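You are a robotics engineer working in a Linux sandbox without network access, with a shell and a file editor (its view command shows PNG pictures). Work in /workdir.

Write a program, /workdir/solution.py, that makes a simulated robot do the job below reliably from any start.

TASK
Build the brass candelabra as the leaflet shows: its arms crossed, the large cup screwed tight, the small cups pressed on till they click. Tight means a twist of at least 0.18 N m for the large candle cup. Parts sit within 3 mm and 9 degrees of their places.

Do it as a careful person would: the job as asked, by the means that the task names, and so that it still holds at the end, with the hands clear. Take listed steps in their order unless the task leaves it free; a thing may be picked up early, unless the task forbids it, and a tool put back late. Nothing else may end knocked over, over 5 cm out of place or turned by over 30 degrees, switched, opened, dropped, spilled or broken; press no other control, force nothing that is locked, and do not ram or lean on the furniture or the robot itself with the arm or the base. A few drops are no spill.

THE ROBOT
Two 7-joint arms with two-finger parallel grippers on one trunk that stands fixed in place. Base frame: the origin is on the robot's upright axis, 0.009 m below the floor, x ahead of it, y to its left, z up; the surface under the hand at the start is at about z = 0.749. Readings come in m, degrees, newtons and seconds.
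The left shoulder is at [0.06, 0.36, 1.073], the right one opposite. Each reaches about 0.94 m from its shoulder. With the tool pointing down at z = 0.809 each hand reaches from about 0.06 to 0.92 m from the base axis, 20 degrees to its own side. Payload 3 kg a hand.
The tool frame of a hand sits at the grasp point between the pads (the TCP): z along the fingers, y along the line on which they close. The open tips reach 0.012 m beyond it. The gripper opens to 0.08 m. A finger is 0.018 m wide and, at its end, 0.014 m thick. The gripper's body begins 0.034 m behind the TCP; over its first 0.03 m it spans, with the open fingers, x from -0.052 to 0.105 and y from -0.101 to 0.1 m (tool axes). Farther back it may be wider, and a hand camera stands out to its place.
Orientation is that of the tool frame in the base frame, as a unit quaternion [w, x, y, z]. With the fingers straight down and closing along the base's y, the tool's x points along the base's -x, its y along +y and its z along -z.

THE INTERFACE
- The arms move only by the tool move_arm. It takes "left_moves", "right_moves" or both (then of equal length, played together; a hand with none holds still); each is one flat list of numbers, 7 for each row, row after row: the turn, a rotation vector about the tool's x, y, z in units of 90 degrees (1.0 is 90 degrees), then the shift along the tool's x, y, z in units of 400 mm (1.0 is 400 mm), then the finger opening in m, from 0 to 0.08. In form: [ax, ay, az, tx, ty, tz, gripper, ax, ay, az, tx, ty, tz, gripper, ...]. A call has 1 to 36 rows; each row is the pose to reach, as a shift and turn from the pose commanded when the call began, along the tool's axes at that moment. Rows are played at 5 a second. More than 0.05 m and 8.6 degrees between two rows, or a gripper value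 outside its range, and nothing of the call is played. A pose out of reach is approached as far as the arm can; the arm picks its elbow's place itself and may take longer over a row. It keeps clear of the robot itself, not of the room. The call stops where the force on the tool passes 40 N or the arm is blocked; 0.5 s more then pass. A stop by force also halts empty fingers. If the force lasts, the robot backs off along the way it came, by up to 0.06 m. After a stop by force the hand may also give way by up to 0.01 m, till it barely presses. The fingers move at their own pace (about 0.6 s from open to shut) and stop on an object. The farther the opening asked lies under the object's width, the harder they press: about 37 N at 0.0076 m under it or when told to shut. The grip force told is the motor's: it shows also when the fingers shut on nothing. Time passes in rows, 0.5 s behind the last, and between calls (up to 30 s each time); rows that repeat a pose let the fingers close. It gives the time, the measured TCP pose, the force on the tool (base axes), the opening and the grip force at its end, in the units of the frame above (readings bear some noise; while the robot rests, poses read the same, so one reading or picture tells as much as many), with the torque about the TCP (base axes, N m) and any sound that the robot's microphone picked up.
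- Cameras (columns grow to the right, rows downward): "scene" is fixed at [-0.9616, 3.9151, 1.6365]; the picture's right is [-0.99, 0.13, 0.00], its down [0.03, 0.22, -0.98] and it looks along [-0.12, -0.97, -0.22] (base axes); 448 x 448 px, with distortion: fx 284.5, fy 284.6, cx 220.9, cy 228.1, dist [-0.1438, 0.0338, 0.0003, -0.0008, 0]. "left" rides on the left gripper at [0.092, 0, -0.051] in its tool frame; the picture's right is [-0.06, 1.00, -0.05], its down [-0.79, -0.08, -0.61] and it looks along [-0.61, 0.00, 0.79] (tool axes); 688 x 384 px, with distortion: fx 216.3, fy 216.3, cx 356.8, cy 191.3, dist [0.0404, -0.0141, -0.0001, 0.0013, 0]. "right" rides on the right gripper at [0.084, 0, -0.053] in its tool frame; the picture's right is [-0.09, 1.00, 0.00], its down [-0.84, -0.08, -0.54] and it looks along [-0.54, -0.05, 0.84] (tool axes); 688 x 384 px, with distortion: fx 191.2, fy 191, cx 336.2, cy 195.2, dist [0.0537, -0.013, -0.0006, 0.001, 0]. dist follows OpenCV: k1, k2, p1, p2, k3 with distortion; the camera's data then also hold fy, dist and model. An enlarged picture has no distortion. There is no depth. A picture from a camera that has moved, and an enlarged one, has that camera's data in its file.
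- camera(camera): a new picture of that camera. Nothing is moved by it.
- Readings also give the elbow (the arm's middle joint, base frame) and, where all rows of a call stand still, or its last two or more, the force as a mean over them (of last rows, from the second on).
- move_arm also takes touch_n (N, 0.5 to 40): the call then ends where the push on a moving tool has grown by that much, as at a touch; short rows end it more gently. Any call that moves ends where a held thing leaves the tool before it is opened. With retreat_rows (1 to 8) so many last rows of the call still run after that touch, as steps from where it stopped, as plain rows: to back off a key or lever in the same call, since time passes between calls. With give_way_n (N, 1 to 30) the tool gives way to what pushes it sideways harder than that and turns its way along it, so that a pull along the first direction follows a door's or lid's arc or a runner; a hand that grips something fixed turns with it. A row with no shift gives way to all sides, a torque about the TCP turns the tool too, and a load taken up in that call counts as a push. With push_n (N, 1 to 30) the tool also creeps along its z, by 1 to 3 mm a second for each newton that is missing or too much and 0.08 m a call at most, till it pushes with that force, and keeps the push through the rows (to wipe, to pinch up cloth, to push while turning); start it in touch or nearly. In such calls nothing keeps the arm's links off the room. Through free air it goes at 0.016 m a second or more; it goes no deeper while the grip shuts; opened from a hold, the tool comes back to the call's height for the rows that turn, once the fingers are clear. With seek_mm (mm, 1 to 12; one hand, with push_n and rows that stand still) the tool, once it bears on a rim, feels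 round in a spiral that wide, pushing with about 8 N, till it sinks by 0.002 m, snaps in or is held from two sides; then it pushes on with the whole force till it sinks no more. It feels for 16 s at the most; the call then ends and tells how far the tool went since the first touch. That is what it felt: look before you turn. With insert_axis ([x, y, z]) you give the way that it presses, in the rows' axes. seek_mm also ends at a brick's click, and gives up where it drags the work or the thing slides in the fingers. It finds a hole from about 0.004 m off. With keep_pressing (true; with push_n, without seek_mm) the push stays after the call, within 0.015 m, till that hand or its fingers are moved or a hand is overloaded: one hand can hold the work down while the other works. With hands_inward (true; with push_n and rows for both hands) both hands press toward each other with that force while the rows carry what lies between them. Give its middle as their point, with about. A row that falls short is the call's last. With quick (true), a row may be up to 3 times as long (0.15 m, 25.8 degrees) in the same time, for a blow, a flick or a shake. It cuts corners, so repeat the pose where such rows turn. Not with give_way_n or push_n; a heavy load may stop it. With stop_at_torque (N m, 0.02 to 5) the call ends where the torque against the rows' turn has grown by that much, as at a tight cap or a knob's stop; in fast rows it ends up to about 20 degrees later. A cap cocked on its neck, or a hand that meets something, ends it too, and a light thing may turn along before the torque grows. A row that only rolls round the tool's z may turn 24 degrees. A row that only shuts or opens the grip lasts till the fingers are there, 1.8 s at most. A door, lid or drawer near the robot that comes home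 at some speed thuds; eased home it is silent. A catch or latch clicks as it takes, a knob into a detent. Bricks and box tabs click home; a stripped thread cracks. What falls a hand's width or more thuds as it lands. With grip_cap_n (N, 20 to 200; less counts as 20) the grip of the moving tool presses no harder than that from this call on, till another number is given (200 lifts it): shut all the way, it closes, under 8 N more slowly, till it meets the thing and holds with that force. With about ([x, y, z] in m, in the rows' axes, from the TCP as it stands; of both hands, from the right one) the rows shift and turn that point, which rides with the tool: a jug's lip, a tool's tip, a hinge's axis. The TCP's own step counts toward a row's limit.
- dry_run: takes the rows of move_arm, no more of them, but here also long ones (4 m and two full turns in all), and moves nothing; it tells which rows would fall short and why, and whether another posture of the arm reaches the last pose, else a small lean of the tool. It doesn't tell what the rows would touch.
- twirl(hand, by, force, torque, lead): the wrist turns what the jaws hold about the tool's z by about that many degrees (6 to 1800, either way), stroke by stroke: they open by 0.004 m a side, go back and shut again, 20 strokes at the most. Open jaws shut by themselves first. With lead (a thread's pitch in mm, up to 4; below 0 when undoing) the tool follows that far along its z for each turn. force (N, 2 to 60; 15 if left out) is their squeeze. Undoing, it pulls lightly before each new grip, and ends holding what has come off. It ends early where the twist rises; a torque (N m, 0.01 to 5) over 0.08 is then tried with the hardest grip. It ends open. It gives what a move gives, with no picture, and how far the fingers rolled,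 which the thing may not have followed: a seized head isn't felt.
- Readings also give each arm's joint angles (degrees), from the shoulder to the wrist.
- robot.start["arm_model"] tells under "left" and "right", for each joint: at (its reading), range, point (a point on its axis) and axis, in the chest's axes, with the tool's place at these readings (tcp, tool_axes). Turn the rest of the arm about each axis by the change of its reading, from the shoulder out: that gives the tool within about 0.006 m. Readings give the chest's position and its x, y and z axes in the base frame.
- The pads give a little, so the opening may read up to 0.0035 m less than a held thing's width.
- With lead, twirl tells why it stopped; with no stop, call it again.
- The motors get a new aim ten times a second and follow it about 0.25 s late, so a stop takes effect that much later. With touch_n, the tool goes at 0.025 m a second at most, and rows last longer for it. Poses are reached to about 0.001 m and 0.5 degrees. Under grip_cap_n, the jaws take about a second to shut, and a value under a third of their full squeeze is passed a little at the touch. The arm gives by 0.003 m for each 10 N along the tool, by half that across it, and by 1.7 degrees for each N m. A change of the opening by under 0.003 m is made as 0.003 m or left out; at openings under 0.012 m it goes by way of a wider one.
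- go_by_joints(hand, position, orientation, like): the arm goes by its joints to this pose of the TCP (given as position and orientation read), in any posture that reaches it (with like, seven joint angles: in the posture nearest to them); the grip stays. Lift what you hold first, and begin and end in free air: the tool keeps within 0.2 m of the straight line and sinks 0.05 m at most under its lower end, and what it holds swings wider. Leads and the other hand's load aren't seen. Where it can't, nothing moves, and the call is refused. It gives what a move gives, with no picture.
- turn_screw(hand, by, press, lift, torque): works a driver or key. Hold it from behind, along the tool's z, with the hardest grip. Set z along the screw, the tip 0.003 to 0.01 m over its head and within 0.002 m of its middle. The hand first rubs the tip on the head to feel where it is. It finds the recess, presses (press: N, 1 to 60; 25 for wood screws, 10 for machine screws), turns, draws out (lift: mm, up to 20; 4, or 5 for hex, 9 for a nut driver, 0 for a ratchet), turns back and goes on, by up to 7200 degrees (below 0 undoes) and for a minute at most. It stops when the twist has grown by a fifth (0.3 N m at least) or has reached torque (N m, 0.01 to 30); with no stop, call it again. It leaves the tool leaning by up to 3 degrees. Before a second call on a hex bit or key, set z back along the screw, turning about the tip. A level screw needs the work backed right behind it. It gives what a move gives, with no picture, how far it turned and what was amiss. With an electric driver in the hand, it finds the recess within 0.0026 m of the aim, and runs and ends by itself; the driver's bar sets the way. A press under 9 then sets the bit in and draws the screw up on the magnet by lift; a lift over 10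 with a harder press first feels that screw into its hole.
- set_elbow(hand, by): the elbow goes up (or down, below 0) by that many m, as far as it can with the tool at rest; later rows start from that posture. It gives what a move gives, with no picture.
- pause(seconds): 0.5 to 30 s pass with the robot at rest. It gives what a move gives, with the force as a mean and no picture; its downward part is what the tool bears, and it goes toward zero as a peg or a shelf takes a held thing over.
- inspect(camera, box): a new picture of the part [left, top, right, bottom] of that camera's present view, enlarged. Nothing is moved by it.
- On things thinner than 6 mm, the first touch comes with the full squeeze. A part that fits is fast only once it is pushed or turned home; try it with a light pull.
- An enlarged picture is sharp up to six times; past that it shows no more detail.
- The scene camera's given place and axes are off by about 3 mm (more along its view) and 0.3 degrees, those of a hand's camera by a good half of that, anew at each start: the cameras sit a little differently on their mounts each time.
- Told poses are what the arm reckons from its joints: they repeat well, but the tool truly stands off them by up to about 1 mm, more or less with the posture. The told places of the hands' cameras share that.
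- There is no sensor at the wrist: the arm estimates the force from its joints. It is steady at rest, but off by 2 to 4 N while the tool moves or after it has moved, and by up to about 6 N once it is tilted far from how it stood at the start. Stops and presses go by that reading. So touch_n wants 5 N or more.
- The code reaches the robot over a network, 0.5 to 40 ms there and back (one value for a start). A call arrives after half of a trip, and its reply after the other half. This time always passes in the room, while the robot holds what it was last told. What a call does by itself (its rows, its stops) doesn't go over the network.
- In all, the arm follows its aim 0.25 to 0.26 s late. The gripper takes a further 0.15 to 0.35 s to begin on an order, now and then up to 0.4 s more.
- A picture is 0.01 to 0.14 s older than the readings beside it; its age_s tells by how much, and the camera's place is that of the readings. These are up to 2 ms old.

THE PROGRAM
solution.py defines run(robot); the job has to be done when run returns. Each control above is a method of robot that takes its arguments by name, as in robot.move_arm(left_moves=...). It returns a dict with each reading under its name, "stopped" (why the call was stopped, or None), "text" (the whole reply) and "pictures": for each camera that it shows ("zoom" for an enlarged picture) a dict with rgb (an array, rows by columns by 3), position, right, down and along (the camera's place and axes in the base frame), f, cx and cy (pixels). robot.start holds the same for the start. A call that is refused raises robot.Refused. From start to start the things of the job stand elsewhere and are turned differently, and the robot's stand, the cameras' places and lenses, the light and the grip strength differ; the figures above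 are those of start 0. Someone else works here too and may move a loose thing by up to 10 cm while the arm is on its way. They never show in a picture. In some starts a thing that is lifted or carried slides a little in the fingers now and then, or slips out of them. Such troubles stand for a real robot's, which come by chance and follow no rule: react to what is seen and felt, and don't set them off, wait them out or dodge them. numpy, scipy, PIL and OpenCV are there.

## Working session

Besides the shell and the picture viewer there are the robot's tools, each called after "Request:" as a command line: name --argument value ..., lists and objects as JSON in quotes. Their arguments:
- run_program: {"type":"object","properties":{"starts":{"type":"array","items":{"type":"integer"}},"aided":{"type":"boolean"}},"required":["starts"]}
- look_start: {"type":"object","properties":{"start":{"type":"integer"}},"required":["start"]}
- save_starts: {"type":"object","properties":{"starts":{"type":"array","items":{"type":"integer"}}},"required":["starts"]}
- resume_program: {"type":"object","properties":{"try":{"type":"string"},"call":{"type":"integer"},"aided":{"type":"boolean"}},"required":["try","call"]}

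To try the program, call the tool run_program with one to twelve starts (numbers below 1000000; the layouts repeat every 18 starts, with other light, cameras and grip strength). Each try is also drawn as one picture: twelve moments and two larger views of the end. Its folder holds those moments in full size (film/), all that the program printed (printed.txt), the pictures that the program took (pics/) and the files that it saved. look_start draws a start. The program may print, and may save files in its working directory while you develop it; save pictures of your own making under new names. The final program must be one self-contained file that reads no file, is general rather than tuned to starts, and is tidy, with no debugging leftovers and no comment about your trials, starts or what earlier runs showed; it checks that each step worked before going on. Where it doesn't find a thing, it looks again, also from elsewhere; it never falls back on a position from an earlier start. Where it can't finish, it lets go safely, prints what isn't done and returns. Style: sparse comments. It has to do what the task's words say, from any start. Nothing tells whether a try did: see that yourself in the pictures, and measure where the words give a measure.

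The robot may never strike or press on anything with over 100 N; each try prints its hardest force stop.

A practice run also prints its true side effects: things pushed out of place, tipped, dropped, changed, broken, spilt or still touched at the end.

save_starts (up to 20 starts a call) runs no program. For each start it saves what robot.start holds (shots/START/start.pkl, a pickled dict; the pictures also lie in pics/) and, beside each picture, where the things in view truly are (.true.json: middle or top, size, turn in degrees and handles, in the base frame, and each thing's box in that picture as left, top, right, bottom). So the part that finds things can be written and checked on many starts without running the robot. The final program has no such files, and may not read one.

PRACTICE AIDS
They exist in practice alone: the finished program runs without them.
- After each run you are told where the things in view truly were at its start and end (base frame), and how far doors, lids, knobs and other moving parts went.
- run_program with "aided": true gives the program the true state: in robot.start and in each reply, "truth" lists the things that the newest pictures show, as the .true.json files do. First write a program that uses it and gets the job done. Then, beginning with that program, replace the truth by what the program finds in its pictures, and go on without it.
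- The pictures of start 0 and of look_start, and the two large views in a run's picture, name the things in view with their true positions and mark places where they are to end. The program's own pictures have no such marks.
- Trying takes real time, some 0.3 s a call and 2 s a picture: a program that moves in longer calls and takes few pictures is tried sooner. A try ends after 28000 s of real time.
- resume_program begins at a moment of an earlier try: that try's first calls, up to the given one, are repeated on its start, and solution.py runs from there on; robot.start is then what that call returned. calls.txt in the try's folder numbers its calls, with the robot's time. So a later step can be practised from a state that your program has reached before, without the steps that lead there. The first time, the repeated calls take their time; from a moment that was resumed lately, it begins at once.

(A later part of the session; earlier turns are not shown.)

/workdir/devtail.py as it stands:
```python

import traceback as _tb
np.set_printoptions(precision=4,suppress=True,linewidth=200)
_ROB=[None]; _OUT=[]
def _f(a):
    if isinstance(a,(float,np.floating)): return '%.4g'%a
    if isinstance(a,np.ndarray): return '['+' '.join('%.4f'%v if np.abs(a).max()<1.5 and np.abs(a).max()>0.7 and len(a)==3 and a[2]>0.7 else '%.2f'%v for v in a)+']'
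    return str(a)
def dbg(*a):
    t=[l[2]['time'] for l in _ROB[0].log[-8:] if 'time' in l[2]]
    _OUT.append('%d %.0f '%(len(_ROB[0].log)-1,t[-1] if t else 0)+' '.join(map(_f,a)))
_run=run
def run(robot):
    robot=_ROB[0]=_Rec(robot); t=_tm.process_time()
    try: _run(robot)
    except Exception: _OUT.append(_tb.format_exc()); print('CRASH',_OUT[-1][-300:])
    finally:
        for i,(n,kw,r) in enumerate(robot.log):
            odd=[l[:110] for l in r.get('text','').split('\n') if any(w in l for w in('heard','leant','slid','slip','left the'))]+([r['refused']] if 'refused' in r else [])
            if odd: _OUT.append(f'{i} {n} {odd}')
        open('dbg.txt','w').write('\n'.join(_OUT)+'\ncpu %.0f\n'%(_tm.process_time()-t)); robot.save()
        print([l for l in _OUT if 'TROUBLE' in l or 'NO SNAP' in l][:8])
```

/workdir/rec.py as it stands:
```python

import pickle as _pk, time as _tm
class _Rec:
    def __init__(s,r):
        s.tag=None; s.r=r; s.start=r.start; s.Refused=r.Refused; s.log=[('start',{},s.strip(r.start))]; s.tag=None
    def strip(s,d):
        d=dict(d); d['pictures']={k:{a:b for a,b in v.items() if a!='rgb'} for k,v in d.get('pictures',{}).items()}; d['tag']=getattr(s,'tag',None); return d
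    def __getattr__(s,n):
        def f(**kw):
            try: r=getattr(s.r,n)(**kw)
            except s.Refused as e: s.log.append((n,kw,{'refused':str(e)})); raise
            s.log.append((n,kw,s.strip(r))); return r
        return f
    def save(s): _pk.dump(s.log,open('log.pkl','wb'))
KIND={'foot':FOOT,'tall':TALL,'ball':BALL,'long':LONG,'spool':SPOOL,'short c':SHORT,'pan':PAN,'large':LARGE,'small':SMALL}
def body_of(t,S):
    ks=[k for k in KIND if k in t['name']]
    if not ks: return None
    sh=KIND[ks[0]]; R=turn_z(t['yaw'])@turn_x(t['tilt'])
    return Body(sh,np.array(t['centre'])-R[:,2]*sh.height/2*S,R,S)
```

```bash
cd /workdir && ls && wc -l src/*.py rec.py devtail.py && cat build.sh && cat src/a_shapes.py
```

```text
build.sh
cal.pkl
devtail.py
dv.py
exp1.py
exp2.py
exp3.py
exp4.py
exp5.py
exp6.py
exp7.py
exp8.py
lib0.py
mont.py
pics
rec.py
runs
shots
solution.py
src
start0
summ.py
t1.py
t10.py
t11.py
t2.py
t3.py
t4.py
t5.py
t6.py
t7.py
t8.py
t9.py
v
vw.py
  296 src/a_shapes.py
  292 src/b_vision.py
  254 src/c_arms.py
  153 src/d_bench.py
  228 src/e_plans.py
  396 src/f_work.py
   20 rec.py
   22 devtail.py
 1661 total
#!/bin/bash
cd /workdir
if [ "$1" = final ]; then cat src/[a-y]_*.py | grep -v '#D$' > solution.py; else cat src/[a-y]_*.py rec.py devtail.py > solution.py; fi
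python -c "import solution" && wc -l solution.py
"""Builds the brass candelabra, finding its parts by fitting their shapes to the hands' pictures."""
import copy
import functools
import itertools

import cv2
import numpy as np
from scipy.optimize import least_squares
from scipy.spatial import cKDTree
from scipy.spatial.transform import Rotation

UP = np.array([0.0, 0.0, 1.0])
HANDS = ("left", "right")
SIDE = {"left": 1, "right": -1}


class Trouble(Exception):
    """A step did not work."""


def turn_x(angle):
    c, s = np.cos(np.radians(angle)), np.sin(np.radians(angle))
    return np.array([[1, 0, 0], [0, c, -s], [0, s, c]])


def turn_y(angle):
    c, s = np.cos(np.radians(angle)), np.sin(np.radians(angle))
    return np.array([[c, 0, s], [0, 1, 0], [-s, 0, c]])


def turn_z(angle):
    c, s = np.cos(np.radians(angle)), np.sin(np.radians(angle))
    return np.array([[c, -s, 0], [s, c, 0], [0, 0, 1]])


def turn(vector):
    return cv2.Rodrigues(np.radians(np.asarray(vector, float)))[0]


def turn_vector(R):
    return Rotation.from_matrix(R).as_rotvec(degrees=True)


def wrap(angle, period=360):
    return (angle + period / 2) % period - period / 2


def heading(vector):
    return float(np.degrees(np.arctan2(vector[1], vector[0])))


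def norm(vector):
    return float(np.linalg.norm(vector))


def unit(vectors):
    return vectors / np.maximum(np.linalg.norm(vectors, axis=-1, keepdims=True), 1e-12)


def along_line(a, b, step):
    count = max(1, round(norm(np.subtract(b, a)) / step))
    return a + np.outer((np.arange(count) + 0.5) / count, np.subtract(b, a))


def corners(low, high):
    return np.array(list(itertools.product(*zip(low, high))), float)


def ring(radius, z, count, x=0.0):
    angle = np.arange(count) * 2 * np.pi / count
    return np.c_[x + radius * np.cos(angle), radius * np.sin(angle), np.full(count, float(z))]


# ---------------------------------------------------------------- shapes, in mm at nominal size

SHARP = "a corner that shows as a line"


class Lathe:
    """A turned solid; its section (radius, height) runs outward, up and back inward."""

    def __init__(self, section, x=0.0):
        self.section = np.array([point[:2] for point in section], float)
        self.creases = [i for i, point in enumerate(section) if SHARP in point]
        self.origin = np.array([x, 0.0, 0.0])
        self.sides = np.roll(self.section, -1, 0) - self.section
        self.normals = unit(np.c_[self.sides[:, 1], -self.sides[:, 0]])
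        self.low = self.section[:, 1].min() - 1
        outline = np.round((self.section - [0, self.low]) * 10).astype(np.int32)
        solid = np.zeros(outline.max(0)[::-1] + 10, np.uint8)
        self.solid = cv2.erode(cv2.fillPoly(solid, [outline], 1), np.ones((5, 5))) > 0
        self.pieces = [np.r_[ring(*a, 20, x), ring(*(a + d), 20, x)]
                       for a, d in zip(self.section, self.sides) if d[1] > 0]
        rim = [p for a, d in zip(self.section, self.sides) if d[1] > 0 for p in (a, *along_line(a, a + d, 8), a + d)]
        self.skin = np.concatenate([ring(r, z, max(6, int(r * 1.2)), x) for r, z in rim])

    def inside(self, points):
        radius = np.hypot(points[..., 0] - self.origin[0], points[..., 1])
        rows = np.clip((points[..., 2] - self.low) * 10 + 0.5, 0, self.solid.shape[0] - 1).astype(int)
        return self.solid[rows, np.minimum(radius * 10 + 0.5, self.solid.shape[1] - 1).astype(int)]

    def edges(self, eye, step):
        eye = eye - self.origin
        away, bearing = max(np.hypot(*eye[:2]), 1e-6), np.arctan2(eye[1], eye[0])
        for i, ((r, z), side, (nr, nz)) in enumerate(zip(self.section, self.sides, self.normals)):
            if r > 0:
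                points = ring(r, z, int(np.clip(2 * np.pi * r / step, 24, 120)))
                outward = points[:, :2] @ eye[:2] / r - r
                before, after = (n[0] * outward + n[1] * (eye[2] - z) > 0 for n in self.normals[[i - 1, i]])
                points = points[before | after if i in self.creases else before != after]
                yield points + self.origin, np.cross(UP, points) / r
            if abs(nr) > 1e-6:
                cosine = (nr * r - nz * (eye[2] - z)) / (nr * away)
                for angle in bearing + np.arccos(cosine) * np.array([-1, 1]) if abs(cosine) < 1 else ():
                    plane = np.array([[np.cos(angle), np.sin(angle), 0], UP])
                    points = along_line(self.section[i], self.section[i] + side, step) @ plane
                    yield points + self.origin, np.tile(unit(side @ plane), (len(points), 1))


class Tube:
    """A round bar bent in the x-z plane."""

    def __init__(self, path, radius):
        path = np.array([[x, 0, z] for x, z in path], float)
        self.radius = radius
        self.line = np.concatenate([along_line(a, b, 2.0) for a, b in zip(path, path[1:])])
        self.way = unit(np.gradient(self.line, axis=0))
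        ball = radius * unit(np.r_[corners([-1] * 3, [1] * 3), np.eye(3), -np.eye(3)])
        self.pieces = [np.r_[a + ball, b + ball] for a, b in zip(path, path[1:])]
        self.skin = (self.line[::3, None] + ball[8:]).reshape(-1, 3)
        sheet = np.ones((120, 480), np.uint8)
        cv2.polylines(sheet, [np.round(path[:, ::2] * 2 + [240, 20]).astype(np.int32)], False, 0)
        self.distance = cv2.distanceTransform(sheet, cv2.DIST_L2, 5) / 2

    def inside(self, points):
        rows = np.clip(points[..., 2] * 2 + 20.5, 0, 119).astype(int)
        cols = np.clip(points[..., 0] * 2 + 240.5, 0, 479).astype(int)
        return np.hypot(self.distance[rows, cols], points[..., 1]) < self.radius - 0.6

    def edges(self, eye, step):
        across = self.radius * unit(np.cross(self.way, eye - self.line))
        yield self.line + across, self.way
        yield self.line - across, self.way


class Square:
    """An upright square bar with bevelled edges or, without height, the rim of a square hole."""

    def __init__(self, side, low, high, bevel=0.0):
        self.half, self.low, self.high, self.bevel = side / 2, low, high, bevel
        a, b, top = side / 2, side / 2 - bevel, high - bevel
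        lines = [[(b, -b, high), (b, b, high)]]
        if high > low:
            lines += [[(a, -b, top), (a, b, top)], [(a, -b, top), (a, -b, low)], [(a, b, top), (a, b, low)]]
        self.lines = np.concatenate([lines @ turn_z(angle) for angle in (0, 90, 180, 270)])
        self.pieces = [corners((-a, -a, low), (a, a, high))]
        self.skin = np.concatenate([along_line(*line, 8) for line in self.lines])

    def inside(self, points):
        within = np.abs(points[..., :2]).max(-1) < self.half - max(0.2, self.bevel)
        return within & (points[..., 2] > self.low) & (points[..., 2] < self.high - 0.2)

    def edges(self, eye, step):
        for a, b in self.lines:
            points = along_line(a, b, step)
            yield points, np.tile(unit(b - a), (len(points), 1))


class Shape:
    def __init__(self, name, *solids):
        self.name, self.solids = name, solids
        self.pieces = [piece for solid in solids for piece in solid.pieces]
        self.hull = np.concatenate(self.pieces)
        self.cuts = np.cumsum([len(piece) for piece in self.pieces])[:-1]
        skin = np.concatenate([solid.skin for solid in solids])
        self.skin = skin[np.unique(np.round(skin / 4), axis=0, return_index=True)[1]]
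        self.height, self.radius = self.hull[:, 2].max(), self.hull[:, 0].max()

    def edges(self, eye, step):
        """Points on the edges that are seen from the eye, and their directions."""
        found = [edge for solid in self.solids for edge in solid.edges(eye, step)]
        points, ways = (np.concatenate(column) for column in zip(*found))
        depths = np.r_[0.5:20:1.0, 20:2 * max(self.height, self.radius):2.5]
        sight = points[:, None] + unit(eye - points)[:, None] * depths[:, None]
        seen = ~np.any([solid.inside(sight).any(1) for solid in self.solids], 0)
        return points[seen], ways[seen]

    def play(self, tilt):
        """By how much a guess of its turn on the table may be off, about the base's axes."""
        return 0, 0, 1.5 if self in ARMS else 6 if 20 < tilt < 160 else 0


BOSS, SHOULDER, TIP = 32.0, 178.0, 206.0
HUB, CUP_SEAT, PEG = 18.0, 28.0, 36.0


def thread(low):
    return Lathe([(0, low), (4, low), (4, 204.8), (3.05, TIP, SHARP), (0, TIP)])


def bored(name, outside, bore):
    top = outside[-1][1]
    inside = [(bore + 1, top, SHARP), (bore, top - 1.05, SHARP), (bore, 1.05, SHARP)]
    return Shape(name, Lathe([(bore + 1, 0, SHARP), *outside, *inside]))


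def cup(name, outside, mouth, floor, bore):
    top = outside[-1][1]
    inside = [(mouth, top, SHARP), (mouth, floor), (0, floor), (0, floor - 3), (bore, floor - 3), (bore, 1, SHARP)]
    return Shape(name, Lathe([(bore + 1, 0, SHARP), *outside, *inside]))


def saucer(x=0.0):
    return Lathe([(0, 21), (5, 21), (19, 26), (20, 29, SHARP), (18.5, 29), (10.8, 25.8), (10, 28, SHARP), (3.5, 28),
                  (3.5, 34.7), (2.3, PEG, SHARP), (0, PEG)], x)


def arm_shape(name, reach):
    wave = [(0.2, 13), (0.3, 15.5), (0.42, 12.5), (0.55, 6.9), (0.68, 4), (0.8, 3.4), (0.92, 4.3)]
    bend = [(11, 10.3), *((share * reach, z) for share, z in wave), (reach - 1.7, 7.3), (reach, 12), (reach, 21)]
    hub = Lathe([(0, 0), (12.1, 0, SHARP), (12.1, HUB, SHARP), (0, HUB)])
    tubes = [Tube([(way * x, z) for x, z in bend], 3.45) for way in (1, -1)]
    return Shape(name, hub, Square(9.7, HUB, HUB), saucer(reach), saucer(-reach), *tubes)


@functools.cache
def rod_shape(low):
    return Shape("rod", thread(max(low, SHOULDER)), *([Square(9, low, SHOULDER, 0.3)] if low < SHOULDER else []))


DISC = Shape("foot", Lathe([(0, 0), (60, 0), (60, 3.2), (58, 6), (45, 11), (30, 16), (20, 20), (14, 26), (16, 30),
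                            (16, BOSS, SHARP), (0, BOSS)]))
FOOT = Shape("foot", *DISC.solids, *rod_shape(BOSS).solids)
TALL = bored("tall stem piece", [(14, 0, SHARP), (14, 3), (11.8, 6), (16.8, 12), (18, 19.5), (16, 28), (10.2, 41.5),
                                 (10.2, 47.5), (13, 50), (13, 60, SHARP)], 6.8)
BALL = bored("stem ball", [(12, 0, SHARP), (16.4, 3), (18, 5.5), (18, 18.5), (16.4, 21), (12, 24, SHARP)], 6.8)
SPOOL = bored("stem spool", [(13, 0, SHARP), (13, 3, SHARP), (10.5, 5, SHARP), (10.5, 23), (13, 25),
                             (13, 28, SHARP)], 6.8)
PAN = bored("drip pan", [(11, 0, SHARP), (11, 8), (25, 11), (26, 14, SHARP), (24.5, 14), (12, 10.3),
                         (10, 14, SHARP)], 4.5)
LARGE = cup("large cup", [(11.3, 0, SHARP), (11.3, 3), (10, 6), (14.3, 18, SHARP), (14.3, 36, SHARP), (15.3, 38),
                          (15.3, 40, SHARP)], 12.6, 20, 4.3)
SMALL = cup("small cup", [(9.5, 0, SHARP), (9.5, 2.2), (8, 6), (12.5, 10.8), (12.5, 25), (13.5, 30, SHARP)],
            10.9, 12, 3.8)
SAUCER = Shape("saucer", saucer())
LONG, SHORT = arm_shape("long arm", 95.0), arm_shape("short arm", 66.0)
ARMS = {LONG: 95.0, SHORT: 66.0}
STACK = {TALL: 32.0, BALL: 92.0, LONG: 116.0, SPOOL: 134.0, SHORT: 162.0, PAN: 180.0, LARGE: 194.0}


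class Body:
    """A shape at a place; scale is in metres for each nominal millimetre."""

    def __init__(self, shape, p, R, scale):
        self.shape, self.p, self.R, self.scale = shape, np.array(p, float), R, scale
        self.score = 0.0

    def world(self, points):
        return self.p + self.scale * np.asarray(points, float) @ self.R.T

    def local(self, points):
        return (points - self.p) @ self.R / self.scale

    def on_axis(self, height):
        return self.world(height * UP)

    @property
    def centre(self):
        return self.on_axis(self.shape.height / 2)

    @property
    def tilt(self):
        return float(np.degrees(np.arccos(np.clip(self.R[2, 2], -1, 1))))

    @property
    def lowest(self):
        return self.world(self.shape.hull)[:, 2].min()

    def resembles(self, other):
        aligned = self.R[:, 2] @ other.R[:, 2]
        return self.shape is other.shape and (abs(aligned) if self.shape in (BALL, SPOOL) else aligned) > 0.8

    def moved(self, shift=(0, 0, 0), spin=(0, 0, 0), growth=0.0, pivot=None):
        pivot, R = self.p if pivot is None else pivot, turn(spin)
        return Body(self.shape, pivot + shift + R @ (self.p - pivot), R @ self.R, self.scale * (1 + growth))

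    def carried(self, p, R):
        return Body(self.shape, p + R @ self.p, R @ self.R, self.scale)

    def seen_from(self, p, R):
        return self.carried(-R.T @ p, R.T)

    def with_shape(self, shape):
        return Body(shape, self.p, self.R, self.scale)
```

```bash
cd /workdir && cat src/b_vision.py
```

```text
# ---------------------------------------------------------------- pictures

class Camera:
    def __init__(self, p, R, focus, centre, size, dist=None):
        self.p, self.R, self.size, self.dist = p, R, size, dist
        self.focus, self.centre = np.array(focus, float), np.array(centre, float)

    def adjusted(self, error):
        """The camera moved on its mount by three shifts (m) and three turns (degrees)."""
        return Camera(self.p + self.R @ error[:3], self.R @ turn(error[3:]), self.focus, self.centre, self.size,
                      self.dist)

    @property
    def pose(self):
        return self.p, self.R

    def carried(self, p, R):
        return Camera(p + R @ self.p, R @ self.R, self.focus, self.centre, self.size, self.dist)

    def project(self, points):
        local = (points - self.p) @ self.R
        flat = local[..., :2] / np.maximum(local[..., 2:], 1e-3)
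        if self.dist is not None:
            k1, k2, p1, p2, k3 = self.dist
            x, y = np.moveaxis(np.clip(flat, -3, 3), -1, 0)
            r2 = np.minimum(x * x + y * y, 4.5)
            skew = np.stack([2 * p1 * x * y + p2 * (r2 + 2 * x * x), p1 * (r2 + 2 * y * y) + 2 * p2 * x * y], -1)
            flat = flat * (1 + r2 * (k1 + r2 * (k2 + r2 * k3)))[..., None] + skew
        return flat * self.focus + self.centre

    def rays(self, pixels):
        flat = (np.asarray(pixels, float) - self.centre) / self.focus
        if self.dist is not None:
            flat = cv2.undistortPoints(flat.reshape(-1, 1, 2), np.eye(3), self.dist).reshape(flat.shape)
        return unit(np.concatenate([flat, np.ones_like(flat[..., :1])], -1)) @ self.R.T

    def on_level(self, pixels, z):
        rays = self.rays(pixels)
        return self.p + rays * (z - self.p[2]) / np.minimum(rays[..., 2:], -1e-3)

    def shows(self, pixels, border=2):
        return np.all((pixels >= border) & (pixels <= np.array(self.size) - 1 - border), -1)

    def facing(self, point, half, pixel):
        """An ideal camera at the same place that looks straight at the point."""
        along = unit(point - self.p)
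        right = unit(np.cross(self.R[:, 1], along))
        count, focus = 2 * int(half / pixel) + 1, norm(point - self.p) / pixel
        return Camera(self.p, np.c_[right, np.cross(along, right), along], (focus, focus), (count // 2,) * 2,
                      (count, count))

    def grid(self):
        return np.stack(np.meshgrid(*map(np.arange, self.size)), -1)

    def draw(self, pieces, mask=None):
        mask = np.zeros(self.size[::-1], np.uint8) if mask is None else mask
        for pixels in pieces:
            hull = cv2.convexHull(np.clip(pixels * 16, -1e6, 1e6).astype(np.int32))
            cv2.fillConvexPoly(mask, hull, 1, cv2.LINE_8, 4)
        return mask

    def fingers(self, tool, opening):
        return self.draw([self.project(tool[0] + piece @ tool[1].T) for piece in hand_pieces(opening)])

    def outline(self, body, mask=None):
        return self.draw(np.split(self.project(body.world(body.shape.hull)), body.shape.cuts), mask)


def camera_of(picture):
    axes = Rotation.from_matrix(np.array([picture["right"], picture["down"], picture["along"]]).T).as_matrix()
    return Camera(np.array(picture["position"], float), axes, (picture["f"], picture.get("fy", picture["f"])),
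                  (picture["cx"], picture["cy"]), picture["rgb"].shape[1::-1],
                  np.array(picture["dist"], float) if "dist" in picture else None)


def hand_pieces(opening):
    """Convex pieces of the fingers and the palm, in the tool frame."""
    pieces = [corners((-0.016, -0.11, -0.08), (0.016, 0.11, -0.034))]
    for way in (1, -1):
        inner = opening / 2
        pad = corners((-0.0105, inner, -0.007), (0.0105, inner + 0.017, 0.0135))
        knuckle = corners((-0.012, inner + 0.008, -0.006), (0.012, inner + 0.018, -0.004))
        root = corners((-0.014, inner + 0.02, -0.04), (0.014, inner + 0.045, -0.034))
        pieces += [pad * [1, way, 1], np.r_[knuckle, root] * [1, way, 1]]
    return pieces


def sample(image, pixels):
    pixels = np.asarray(pixels, np.float32)
    rows = pixels.reshape(-1, pixels.shape[-2], 2)
    values = cv2.remap(image, rows, None, cv2.INTER_LINEAR, borderMode=cv2.BORDER_REPLICATE)
    return values.reshape(pixels.shape[:-1] + image.shape[2:])


def grow(mask, radius):
    size = 2 * max(1, int(round(abs(radius)))) + 1
    kernel = cv2.getStructuringElement(cv2.MORPH_ELLIPSE, (size, size))
    return (cv2.dilate if radius > 0 else cv2.erode)(mask.astype(np.uint8), kernel)


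def tones(rgb):
    """Redness, blueness and brightness, as logarithms."""
    r, g, b = np.moveaxis(np.log(rgb + 6.0), -1, 0)
    return np.stack([r - g, b - g, (r + 2 * g + b) / 4], -1)


class Shot:
    def __init__(self, rgb, camera, tool, opening):
        self.camera, self.tool = camera, tool
        self.image = cv2.GaussianBlur(rgb.astype(np.float32), (0, 0), 0.9)
        self.hidden = camera.fingers(tool, opening)
        slope = np.linalg.norm(self.image[::3, 2::3] - self.image[::3, :-2:3], axis=-1) / 2
        self.grain = max(0.25, float(np.percentile(slope, 35)))
        self.unlike = self.brassy = None

    def open_at(self, pixels, border=2):
        return self.camera.shows(pixels, border) & (sample(self.hidden, pixels) == 0)

    def behind(self, *bodies):
        """The shot without the parts that these bodies hide."""
        shot = copy.copy(self)
        shot.hidden = self.hidden.copy()
        for body in bodies:
            shot.hidden |= grow(self.camera.outline(body), 4)
        return shot

    def tell_from_mat(self, points, expected=None):
        """Takes the commonest tone at these points as the mat's; unlike passes 1 where a pixel is no mat."""
        pixels, tone = self.camera.project(points), tones(self.image)
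        seen = self.open_at(pixels)
        values = sample(tone, pixels[seen]) if seen.sum() > 20 else tone[::20, ::20].reshape(-1, 3)
        values = values[::1 + len(values) // 400]
        alike = np.linalg.norm((values[:, None] - values) * [1, 1, 0.2], axis=-1) < 0.07
        likely = values[:, 0] < -0.05 if expected is None else np.linalg.norm((values - expected)[:, :2], axis=1) < 0.12
        mat = np.median(values[alike[(alike.sum(1) * (likely + 0.1)).argmax()]], 0)
        red, blue, light = np.moveaxis(tone - mat, -1, 0)
        self.brassy = red - blue > 0.2
        self.unlike = np.max([np.hypot(red, blue) / 0.24, (red - blue) / 0.2, np.abs(light + 0.1) / 0.85], 0)
        return mat


# ---------------------------------------------------------------- fitting shapes to edges

class Trace:
    """The picture's edges on short lines across a body's expected edges."""

    def __init__(self, shot, body, reach):
        self.camera = camera = shot.camera
        distance = max(0.03, (body.centre - camera.p) @ camera.R[:, 2])
        self.per_mm = camera.focus[0] * body.scale / distance
        points, ways = body.shape.edges(body.local(camera.p), max(0.6, 4 / self.per_mm))
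        pixels = camera.project(body.world(points))
        tangents = camera.project(body.world(points + 0.1 * ways)) - pixels
        keep = shot.open_at(pixels, 4) & (np.linalg.norm(tangents, axis=1) > 0.02 * self.per_mm)
        in_view = keep.sum() >= 12
        keep |= not in_view
        self.points, self.pixels, tangents = points[keep], pixels[keep], unit(tangents[keep])
        self.normals = tangents[:, ::-1] * [1, -1]
        self.half = int(np.clip(reach * self.per_mm, 4, 70)) + 2
        self.offsets = np.arange(-self.half, self.half + 1)
        lines = self.pixels[:, None] + self.normals[:, None] * self.offsets[:, None]
        colours = np.mean([sample(shot.image, lines + k * tangents[:, None]) for k in (-2, 0, 2)], 0)
        slope = np.linalg.norm(np.gradient(colours, axis=1), axis=-1)
        left, middle, right = slope[:, :-2], slope[:, 1:-1], slope[:, 2:]
        peak = (middle > left) & (middle >= right)
        strength = np.clip(middle / shot.grain - 1.5, 0, None)
        self.strength = np.pad(in_view * peak * strength / (strength + 2.5), ((0, 0), (1, 1))).astype(np.float32)
        fraction = peak * 0.5 * (left - right) / np.minimum(left - 2 * middle + right, -1e-6)
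        self.places = self.offsets + np.pad(fraction, ((0, 0), (1, 1)))

    def shift(self, body):
        return ((self.camera.project(body.world(self.points)) - self.pixels) * self.normals).sum(1)

    def support(self, shifts, width):
        """How much edge lies under the points, for each row of shifts."""
        near = self.strength.copy()
        for k in range(1, min(int(2.5 * width) + 1, self.half)):
            fade = np.exp(-0.5 * (k / width) ** 2)
            near[:, k:] = np.maximum(near[:, k:], fade * self.strength[:, :-k])
            near[:, :-k] = np.maximum(near[:, :-k], fade * self.strength[:, k:])
        near[:, [0, -1]] = 0
        columns = np.clip(shifts + self.half + 0.5, 0, 2 * self.half).astype(int)
        return near[np.arange(len(near)), columns].mean(-1)

    def nearest(self, shifts, width):
        weights = self.strength * np.exp(-0.5 * ((self.places - shifts[:, None]) / width) ** 2)
        rows, best = np.arange(len(weights)), weights.argmax(1)
        return self.places[rows, best], weights[rows, best]


def fit(scene, spread, reach):
    """Finds the numbers x for which the (shot, body) of scene(x) lie best on the pictures' edges.

    spread tells how far each number may be off, reach how far the edges may (mm). Gives x and a score, 0 to 1.
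    """
    spread = np.array(spread, float)
    x, axes, chance = np.zeros(len(spread)), np.eye(len(spread)), np.random.default_rng(0)
    for share, search in ((1.0, True), (0.4, True), (0.15, False), (0.0, False)):
        span = max(reach * share, 0.6)
        traces = [Trace(*view, span) for view in scene(x * spread)]
        nudged = [scene((x + 0.01 * axis) * spread) for axis in axes]
        slopes = [np.array([trace.shift(views[i][1]) for views in nudged]).T / 0.01 for i, trace in enumerate(traces)]
        step = np.zeros(len(x))
        if search:
            effect = np.mean([J.T @ J / len(J) / t.per_mm ** 2 for t, J in zip(traces, slopes)], 0)
            mixing = np.linalg.cholesky(np.linalg.inv(axes + effect / (0.4 * span) ** 2))
            best = step[None]
            for size, count in ((1.0, 1200), (0.35, 500), (0.12, 300)):
                steps = np.r_[best, best[chance.integers(len(best), size=count)]
                              + size * chance.normal(size=(count, len(x))) @ mixing.T]
                scores = np.mean([t.support(steps @ J.T, max(1.0, 0.08 * span * size ** 0.5 * t.per_mm))
                                  for t, J in zip(traces, slopes)], 0) - 0.003 * ((x + steps) ** 2).sum(1)
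                best = steps[np.argsort(-scores)[:10]]
            step = best[0]
        for width in (2.0, 1.5, 1.2, 1.2):
            normal, pull, scores = axes.copy(), -x, []
            for trace, J in zip(traces, slopes):
                tolerance = width * max(1.0, 0.13 * trace.per_mm)
                places, weights = trace.nearest(J @ step, tolerance)
                normal += J.T @ (J * weights[:, None]) / tolerance ** 2
                pull = pull + J.T @ (weights * places) / tolerance ** 2
                scores.append(weights.mean())
            step = np.linalg.solve(normal, pull)
        x = x + step
    return x * spread, float(np.mean(scores))


def locate(shots, body, shift, spin=(0, 0, 0), reach=4.0, pivot=None, axes=np.eye(3), growth=0.0):
    """Fits a body that is off by about shift (mm) and spin (degrees) along and about the axes."""
    spread = np.r_[np.multiply(shift, 1e-3), spin, growth]
    free = np.eye(7)[spread > 0]
    pivot = body.centre if pivot is None else pivot

    def placed(x):
        x = x @ free
        return body.moved(axes @ x[:3], axes @ x[3:6], x[6], pivot)

    x, score = fit(lambda x: [(shot, placed(x)) for shot in shots], free @ spread, reach)
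    found = placed(x)
    found.score = score
    return found


def fit_size(shots, body, reach):
    return locate(shots, body, (5, 5, 10), reach=reach, growth=0.05)


def calibrate(foot, disc_shots, rod_shots):
    """The foot's place, turn and size and the camera's error, from pictures that one hand took all round it."""
    def alone(shot, body, height, depth, spin, reach):
        axes = shot.camera.facing(body.on_axis(height), 1, 1).R
        body = locate([shot], body, (reach / 2.5, reach / 2.5, depth), reach=reach, axes=axes)
        return locate([shot], body, (0.4, 0.4, 0), (0, 0, spin), 1.5) if spin else body

    def unpack(x):
        return foot.moved(x[:3] / 1000, growth=x[3] / 100), x[4:] / [1000, 1000, 1000, 10, 10, 10]

    def misfit(x, sights):
        guess, error = unpack(x)
        gaps = [0.08 * x[4:]]
        for shot, body, height, trust in sights:
            camera, point = shot.camera.adjusted(error), body.on_axis(height)
            told = (point - shot.camera.p) @ shot.camera.R * guess.scale / body.scale
            true = (guess.on_axis(height) - camera.p) @ camera.R
            gaps += [1000 * (unit(told) * norm(true) - true), [1000 * trust * (norm(told) - norm(true))]]
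        return np.concatenate(gaps)

    def solve(sights):
        sights = [sight for sight in sights if sight[1].score > 0.4]
        solution = least_squares(misfit, np.zeros(10), args=(sights,), loss="soft_l1", f_scale=0.3)
        dbg('  calib', len(sights), np.linalg.norm(solution.fun[6:].reshape(-1, 4)[:, :3], axis=1).round(1), solution.fun[9::4].round(1))  #D
        return unpack(solution.x)

    foot = fit_size(disc_shots, foot.with_shape(DISC), 12)
    discs = [(shot, alone(shot, foot, 10, 6, 0, 7), 10, 0.3) for shot in disc_shots]
    rod = solve(discs)[0].with_shape(rod_shape(150))
    rods = [max((alone(shot, rod.moved(spin=yaw * UP), 190, 0, 4, 7) for yaw in range(0, 90, 15)),
                key=lambda body: body.score) for shot in rod_shots]
    for _ in range(2):
        yaws = np.array([heading(body.R[:, 0]) for body in rods])
        middle = min(yaws, key=lambda yaw: np.abs(wrap(yaws - yaw, 90)).sum())
        yaw = middle + np.clip(wrap(yaws - middle, 90), -2, 2).mean()
        dbg('  yaws', wrap(yaws, 90), [round(b.score, 2) for b in rods])  #D
        found, error = solve(discs + [(shot, body, 190, 0) for shot, body in zip(rod_shots, rods)])
        rod = Body(rod.shape, found.p, turn_z(yaw), found.scale)
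        rods = [alone(shot, rod.seen_from(*shot.camera.adjusted(error).pose).carried(*shot.camera.pose), 190, 0, 2, 2)
                for shot in rod_shots]
    if np.median([body.score for body in rods]) < 0.4:
        raise Trouble("the rod is not to be made out")
    return rod.with_shape(FOOT), error
```

```bash
cd /workdir && cat src/c_arms.py
```

```text
# ---------------------------------------------------------------- arms

DOWN = np.diag([-1.0, 1.0, -1.0])
WIDE = 0.08
TRUNK_FRONT, TRUNK_TOP = 0.12, 1.1


def attitude(yaw, tilt=0.0):
    """The tool pointing down, tilted so that its camera rises, then turned about the vertical."""
    return turn_z(yaw) @ turn_y(tilt) @ DOWN


def hand_boxes(opening):
    """The gripper as boxes (low and high corner) in the tool frame; the last four are the fingers."""
    inner = opening / 2
    finger = [[(-0.009, inner, -0.012), (0.009, inner + 0.015, 0.012)],
              [(-0.011, inner + 0.008, -0.034), (0.011, inner + 0.03, -0.012)]]
    body = [[(-0.016, -0.101, -0.046), (0.016, 0.101, -0.034)], [(-0.03, -0.103, -0.105), (0.03, 0.103, -0.046)],
            [(-0.053, -0.04, -0.09), (-0.02, 0.04, -0.045)], [(0.06, -0.06, -0.06), (0.1, 0.06, -0.043)],
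            [(0.02, -0.06, -0.11), (0.125, 0.06, -0.058)]]
    return np.sort(np.r_[body, finger, np.multiply(finger, [1, -1, 1])], axis=1)


def box_distance(points, boxes):
    outside = np.maximum(boxes[:, 0] - points[:, None], points[:, None] - boxes[:, 1])
    return np.linalg.norm(np.maximum(outside, 0), axis=-1)


class Linkage:
    def __init__(self, model, chest, chest_axes):
        self.points = chest + np.array(model["point"]) @ chest_axes
        self.axes = unit(np.array(model["axis"]) @ chest_axes)
        self.tcp = chest + np.array(model["tcp"]) @ chest_axes
        self.tool = (np.array(model["tool_axes"]) @ chest_axes).T
        self.zero, self.limits = np.array(model["at"]), np.array(model["range"]).T
        self.shoulder = self.points[0]

    def forward(self, joints):
        """For rows of joint angles: the joints' points and axes, and the tool's place and axes."""
        R, shift, points, axes = np.tile(np.eye(3), (len(joints), 1, 1)), 0.0, [], []
        for point, axis, angle in zip(self.points, self.axes, np.radians(joints - self.zero).T[..., None, None]):
            points.append(R @ point + shift)
            axes.append(R @ axis)
            skew = np.cross(np.eye(3), axis)
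            R = R @ (np.eye(3) + np.sin(angle) * skew + (1 - np.cos(angle)) * (skew @ skew))
            shift = points[-1] - R @ point
        return np.stack(points, 1), np.stack(axes, 1), R @ self.tcp + shift, R @ self.tool

    def inverse(self, poses):
        """Elbow-up joint angles for the poses, and how awkward each is (infinite if out of reach)."""
        goals, frames = (np.array(column) for column in zip(*poses))
        joints, used = np.tile([0.0, 20, 0, 110, 0, 50, 0], (len(goals), 1)), [0, 1, 3, 4, 5]
        joints[:, 0] = [heading(goal - self.shoulder) * self.axes[0, 2] for goal in goals]
        for _ in range(30):
            points, axes, p, R = self.forward(joints)
            error = np.c_[goals - p, 0.3 * (frames[..., 2] - R[..., 2])]
            J = np.concatenate([np.cross(axes, p[:, None] - points), 0.3 * np.cross(axes, R[:, None, :, 2])], -1)
            J = J[:, used]
            change = np.linalg.solve(J @ J.transpose(0, 2, 1) + 2e-4 * np.eye(5), J @ error[..., None])[..., 0]
            joints[:, used] += np.degrees(change) / np.maximum(1, np.abs(change).max(1, keepdims=True) / 0.35)
            joints[:, 3] = np.maximum(joints[:, 3], 38)
        local = np.einsum("nij,ni->nj", R, frames[..., 0])
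        roll = np.degrees(np.arctan2(local[:, 1], local[:, 0])) * np.sign(self.axes[6] @ self.tool[:, 2])
        middle = self.limits[:, 6].mean()
        joints[:, 6] = middle + wrap(roll - middle)
        room = np.minimum(joints - self.limits[0], self.limits[1] - joints).min(1)
        strain = (np.clip(1 - room / 25, 0, None) ** 2 + np.clip(1 - (joints[:, 3] - 38) / 25, 0, None) ** 2
                  + (joints[:, 4] / 90) ** 2 + 0.1 * ((joints[:, 6] - middle) / 160) ** 2)
        return joints, np.where((room > 6) & (np.linalg.norm(error, axis=1) < 0.001), strain, np.inf)

    def balls(self, points, axes, side):
        """Centres and radii of balls that cover the forearm and the wrist."""
        elbow, wrist, flange, inward = points[:, 3], points[:, 4], points[:, 6], -side * axes[:, 5]
        ahead = axes[:, 4] * np.sign(((wrist - elbow) * axes[:, 4]).sum(1, keepdims=True))
        back = axes[:, 6] * np.sign(((wrist - flange) * axes[:, 6]).sum(1, keepdims=True))
        balls = [(flange + k * back, 0.055) for k in (0.02, 0.055, 0.09, 0.125, 0.15)]
        balls += [(wrist + k * inward, 0.062) for k in (-0.005, 0.04, 0.08)]
        balls += [(wrist - k * ahead + 0.06 * inward, 0.058) for k in (0.05, 0.1, 0.15)]
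        balls += [(wrist - k * ahead, 0.07) for k in (0.17, 0.24, 0.31, 0.38)]
        return np.stack([centre for centre, _ in balls], 1), np.array([radius for _, radius in balls])


class Obstacles:
    def __init__(self, points, table_z, wall):
        self.points, self.table_z, self.wall = points, table_z, wall
        self.tree = cKDTree(points)

    def room(self, points):
        """The distance from the wall and from the robot's trunk."""
        trunk = np.maximum(points[..., 0] - TRUNK_FRONT, points[..., 2] - TRUNK_TOP)
        return np.minimum(self.wall[3] - points @ self.wall[:3], trunk)

    def distance(self, points):
        return self.tree.query(points, distance_upper_bound=0.12)[0]


class Link:
    """The robot and its latest readings."""

    def __init__(self, robot):
        self.robot, self.readings = robot, dict(robot.start)

    def call(self, control, **arguments):
        try:
            reply = getattr(self.robot, control)(**arguments)
        except self.robot.Refused as refusal:
            raise Trouble(f"{control} was refused: {refusal}") from refusal
        self.readings.update(reply)
        return reply


class Hand:
    def __init__(self, name, link):
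        self.name, self.link, self.side, start = name, link, SIDE[name], link.readings
        self.linkage = Linkage(start["arm_model"][name], np.array(start["chest position"]),
                               np.array(start["chest axes"]))
        self.grip, self.load, self.eye_error = WIDE, None, np.zeros(6)
        self.lens = camera_of(start["pictures"][name]).carried(-self.R.T @ self.p, self.R.T)
        self.park = np.array([0.33, self.side * 0.62, 1.18]), attitude(self.side * 20)
        self.park_joints = self.linkage.inverse([self.park])[0][0]

    def reading(self, name):
        return np.array(self.link.readings[f"{self.name}_{name}"], float)

    @property
    def p(self):
        return self.reading("position")

    @property
    def R(self):
        return Rotation.from_quat(np.roll(self.reading("orientation"), -1)).as_matrix()

    @property
    def opening(self):
        return float(self.reading("opening"))

    @property
    def joints(self):
        return self.reading("joint angles")

    def shot_of(self, picture):
        return Shot(picture["rgb"], camera_of(picture).adjusted(self.eye_error), (self.p, self.R), self.opening)

    def photo(self):
        return self.shot_of(self.link.call("camera", camera=self.name)["pictures"][self.name])

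    def zoom(self, points, margin):
        """An enlarged picture of the points, with that margin (m) around them."""
        camera = self.lens.carried(self.p, self.R)
        pixels, size = camera.project(points), np.array(camera.size)
        pixels = pixels[camera.shows(pixels, -20)]
        if not len(pixels):
            raise Trouble("the place to look at is out of view")
        border = margin * camera.focus[0] / max(0.05, (points.mean(0) - camera.p) @ camera.R[:, 2])
        half = size * np.clip(((np.ptp(pixels, axis=0) + 2 * border) / size).max(), 1 / 6, 0.99) / 2
        middle = np.clip((pixels.min(0) + pixels.max(0)) / 2, half, size - half)
        box = np.r_[middle - half, middle + half].tolist()
        return self.shot_of(self.link.call("inspect", camera=self.name, box=box)["pictures"]["zoom"])

    def act(self, control, **arguments):
        reply = self.link.call(control, **arguments)
        if self.load is not None and self.opening < 0.012:
            name, self.load = self.load.shape.name, None
            self.set_grip(0.03)
            raise Trouble(f"the {name} slipped out of the fingers")
        return reply

    def play(self, rows, **options):
        moves = [float(number) for row in rows for number in (*row, self.grip)]
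        options = {name: value for name, value in options.items() if value is not None}
        return self.act("move_arm", **{f"{self.name}_moves": moves}, **options)

    def move(self, p, R=None, step=0.02, **options):
        """A straight move in rows of at most that step."""
        spin, shift = turn_vector(self.R.T @ (self.R if R is None else R)), (p - self.p) @ self.R
        count = int(np.clip(np.ceil(max(norm(shift) / step, norm(spin) / 6)), 1, 36))
        return self.play([np.r_[spin / 90, shift / 0.4] * (k + 1) / count for k in range(count)], **options)

    def settle(self, p, R, within=0.0003):
        for _ in range(3):
            if norm(p - self.p) < within and norm(turn_vector(self.R.T @ R)) < 0.4:
                break
            self.move(p, R, 0.01)

        self.grip = float(np.clip(opening, 0, WIDE))
        return self.play(np.zeros((2, 6)))

    def let_go(self):
        self.load = None
        self.set_grip(self.opening + 0.012)

    def swing(self, p, R, joints):
        orientation = np.roll(Rotation.from_matrix(R).as_quat(), 1)
        return self.act("go_by_joints", hand=self.name, position=p.tolist(), orientation=orientation.tolist(),
                        like=joints.tolist())

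    def skin(self):
        """Points on the gripper, the wrist and the forearm when they are parked."""
        centres, radii = self.linkage.balls(*self.linkage.forward(self.park_joints[None])[:2], self.side)
        around = unit(np.r_[corners([-1] * 3, [1] * 3), np.eye(3), -np.eye(3)])
        gripper = self.park[0] + np.concatenate([corners(*box) for box in hand_boxes(WIDE)]) @ self.park[1].T
        return np.r_[(centres[0, :, None] + radii[:, None, None] * around).reshape(-1, 3), gripper]

    def clearance(self, joints, obstacles, opening, load=None):
        """For rows of joint angles, the room (m) that is left beyond the safety margins."""
        points, axes, places, frames = self.linkage.forward(joints)
        centres, radii = self.linkage.balls(points, axes, self.side)
        gaps = np.min([obstacles.distance(centres), obstacles.room(centres), centres[..., 2] - obstacles.table_z], 0)
        gaps = (gaps - radii).min(1) - 0.008
        boxes = hand_boxes(opening)
        margins, outer = np.r_[np.full(len(boxes) - 4, 0.006), np.full(4, 0.002)], corners(*boxes[4])
        for i, (p, R) in enumerate(zip(places, frames)):
            near = (obstacles.points[obstacles.tree.query_ball_point(p - 0.04 * R[:, 2], 0.19)] - p) @ R
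            gaps[i] = (box_distance(near, boxes) - margins).min(initial=gaps[i])
            gaps[i] = min(gaps[i], obstacles.room(p + outer @ R.T).min())
            if load is not None:
                gaps[i] = min(gaps[i], obstacles.distance(load.carried(p, R).world(load.shape.skin[::2])).min() - 0.004)
        return gaps

    def route(self, p, R, obstacles):
        """The lowest way to the pose that keeps clear, as stops of (place, axes, joint angles)."""
        best, low = (-np.inf, None), min(p[2], self.p[2])
        for level in [low] + [z for z in obstacles.table_z + np.arange(0.09, 0.5, 0.04) if z > low + 0.01]:
            ends = [(np.r_[a[:2], level], A) for a, A in ((self.p, self.R), (p, R)) if level > a[2] + 0.005]
            poses = [self.within_reach(*end) for end in ends] + [(p, R)]
            stops, strain = self.linkage.inverse(poses)
            if np.isfinite(strain).all():
                legs = zip([self.joints, *stops], stops)
                way = np.concatenate([np.linspace(a, b, int(np.abs(b - a).max() / 2) + 2) for a, b in legs])
                gaps = self.clearance(way, obstacles, self.opening, self.load)
                gone = np.r_[0, np.abs(np.diff(way, axis=0)).max(1).cumsum()] * 0.0003
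                spare = (gaps - np.minimum(0.02, np.minimum(gaps[0] + gone, gaps[-1] + gone[-1] - gone))).min()
                if spare > best[0]:
                    best = spare, [(*pose, joints) for pose, joints in zip(poses, stops)], gaps
                if spare > -0.004:
                    break
        if best[1] is None or best[2].min() < min(0, best[2][0], best[2][-1]) - 0.001:
            raise Trouble("there is no clear way for the arm")
        return best[1]

    def within_reach(self, p, R):
        """The pose, moved toward or away from the shoulder as little as the arm needs."""
        outward = unit((p - self.linkage.shoulder) * [1, 1, 0])
        poses = [(p + k * outward, R) for k in (0, -0.02, 0.02, -0.05, 0.05, -0.1, 0.1, -0.15)]
        return poses[int(np.isfinite(self.linkage.inverse(poses)[1]).argmax())]

    def travel(self, p, R, obstacles):
        for stop in self.route(p, R, obstacles):
            stopped = self.swing(*stop)["stopped"]
            if stopped and (self.load or norm(self.p - stop[0]) > 0.01):
                raise Trouble(f"the {self.name} arm stopped: {stopped}")
```

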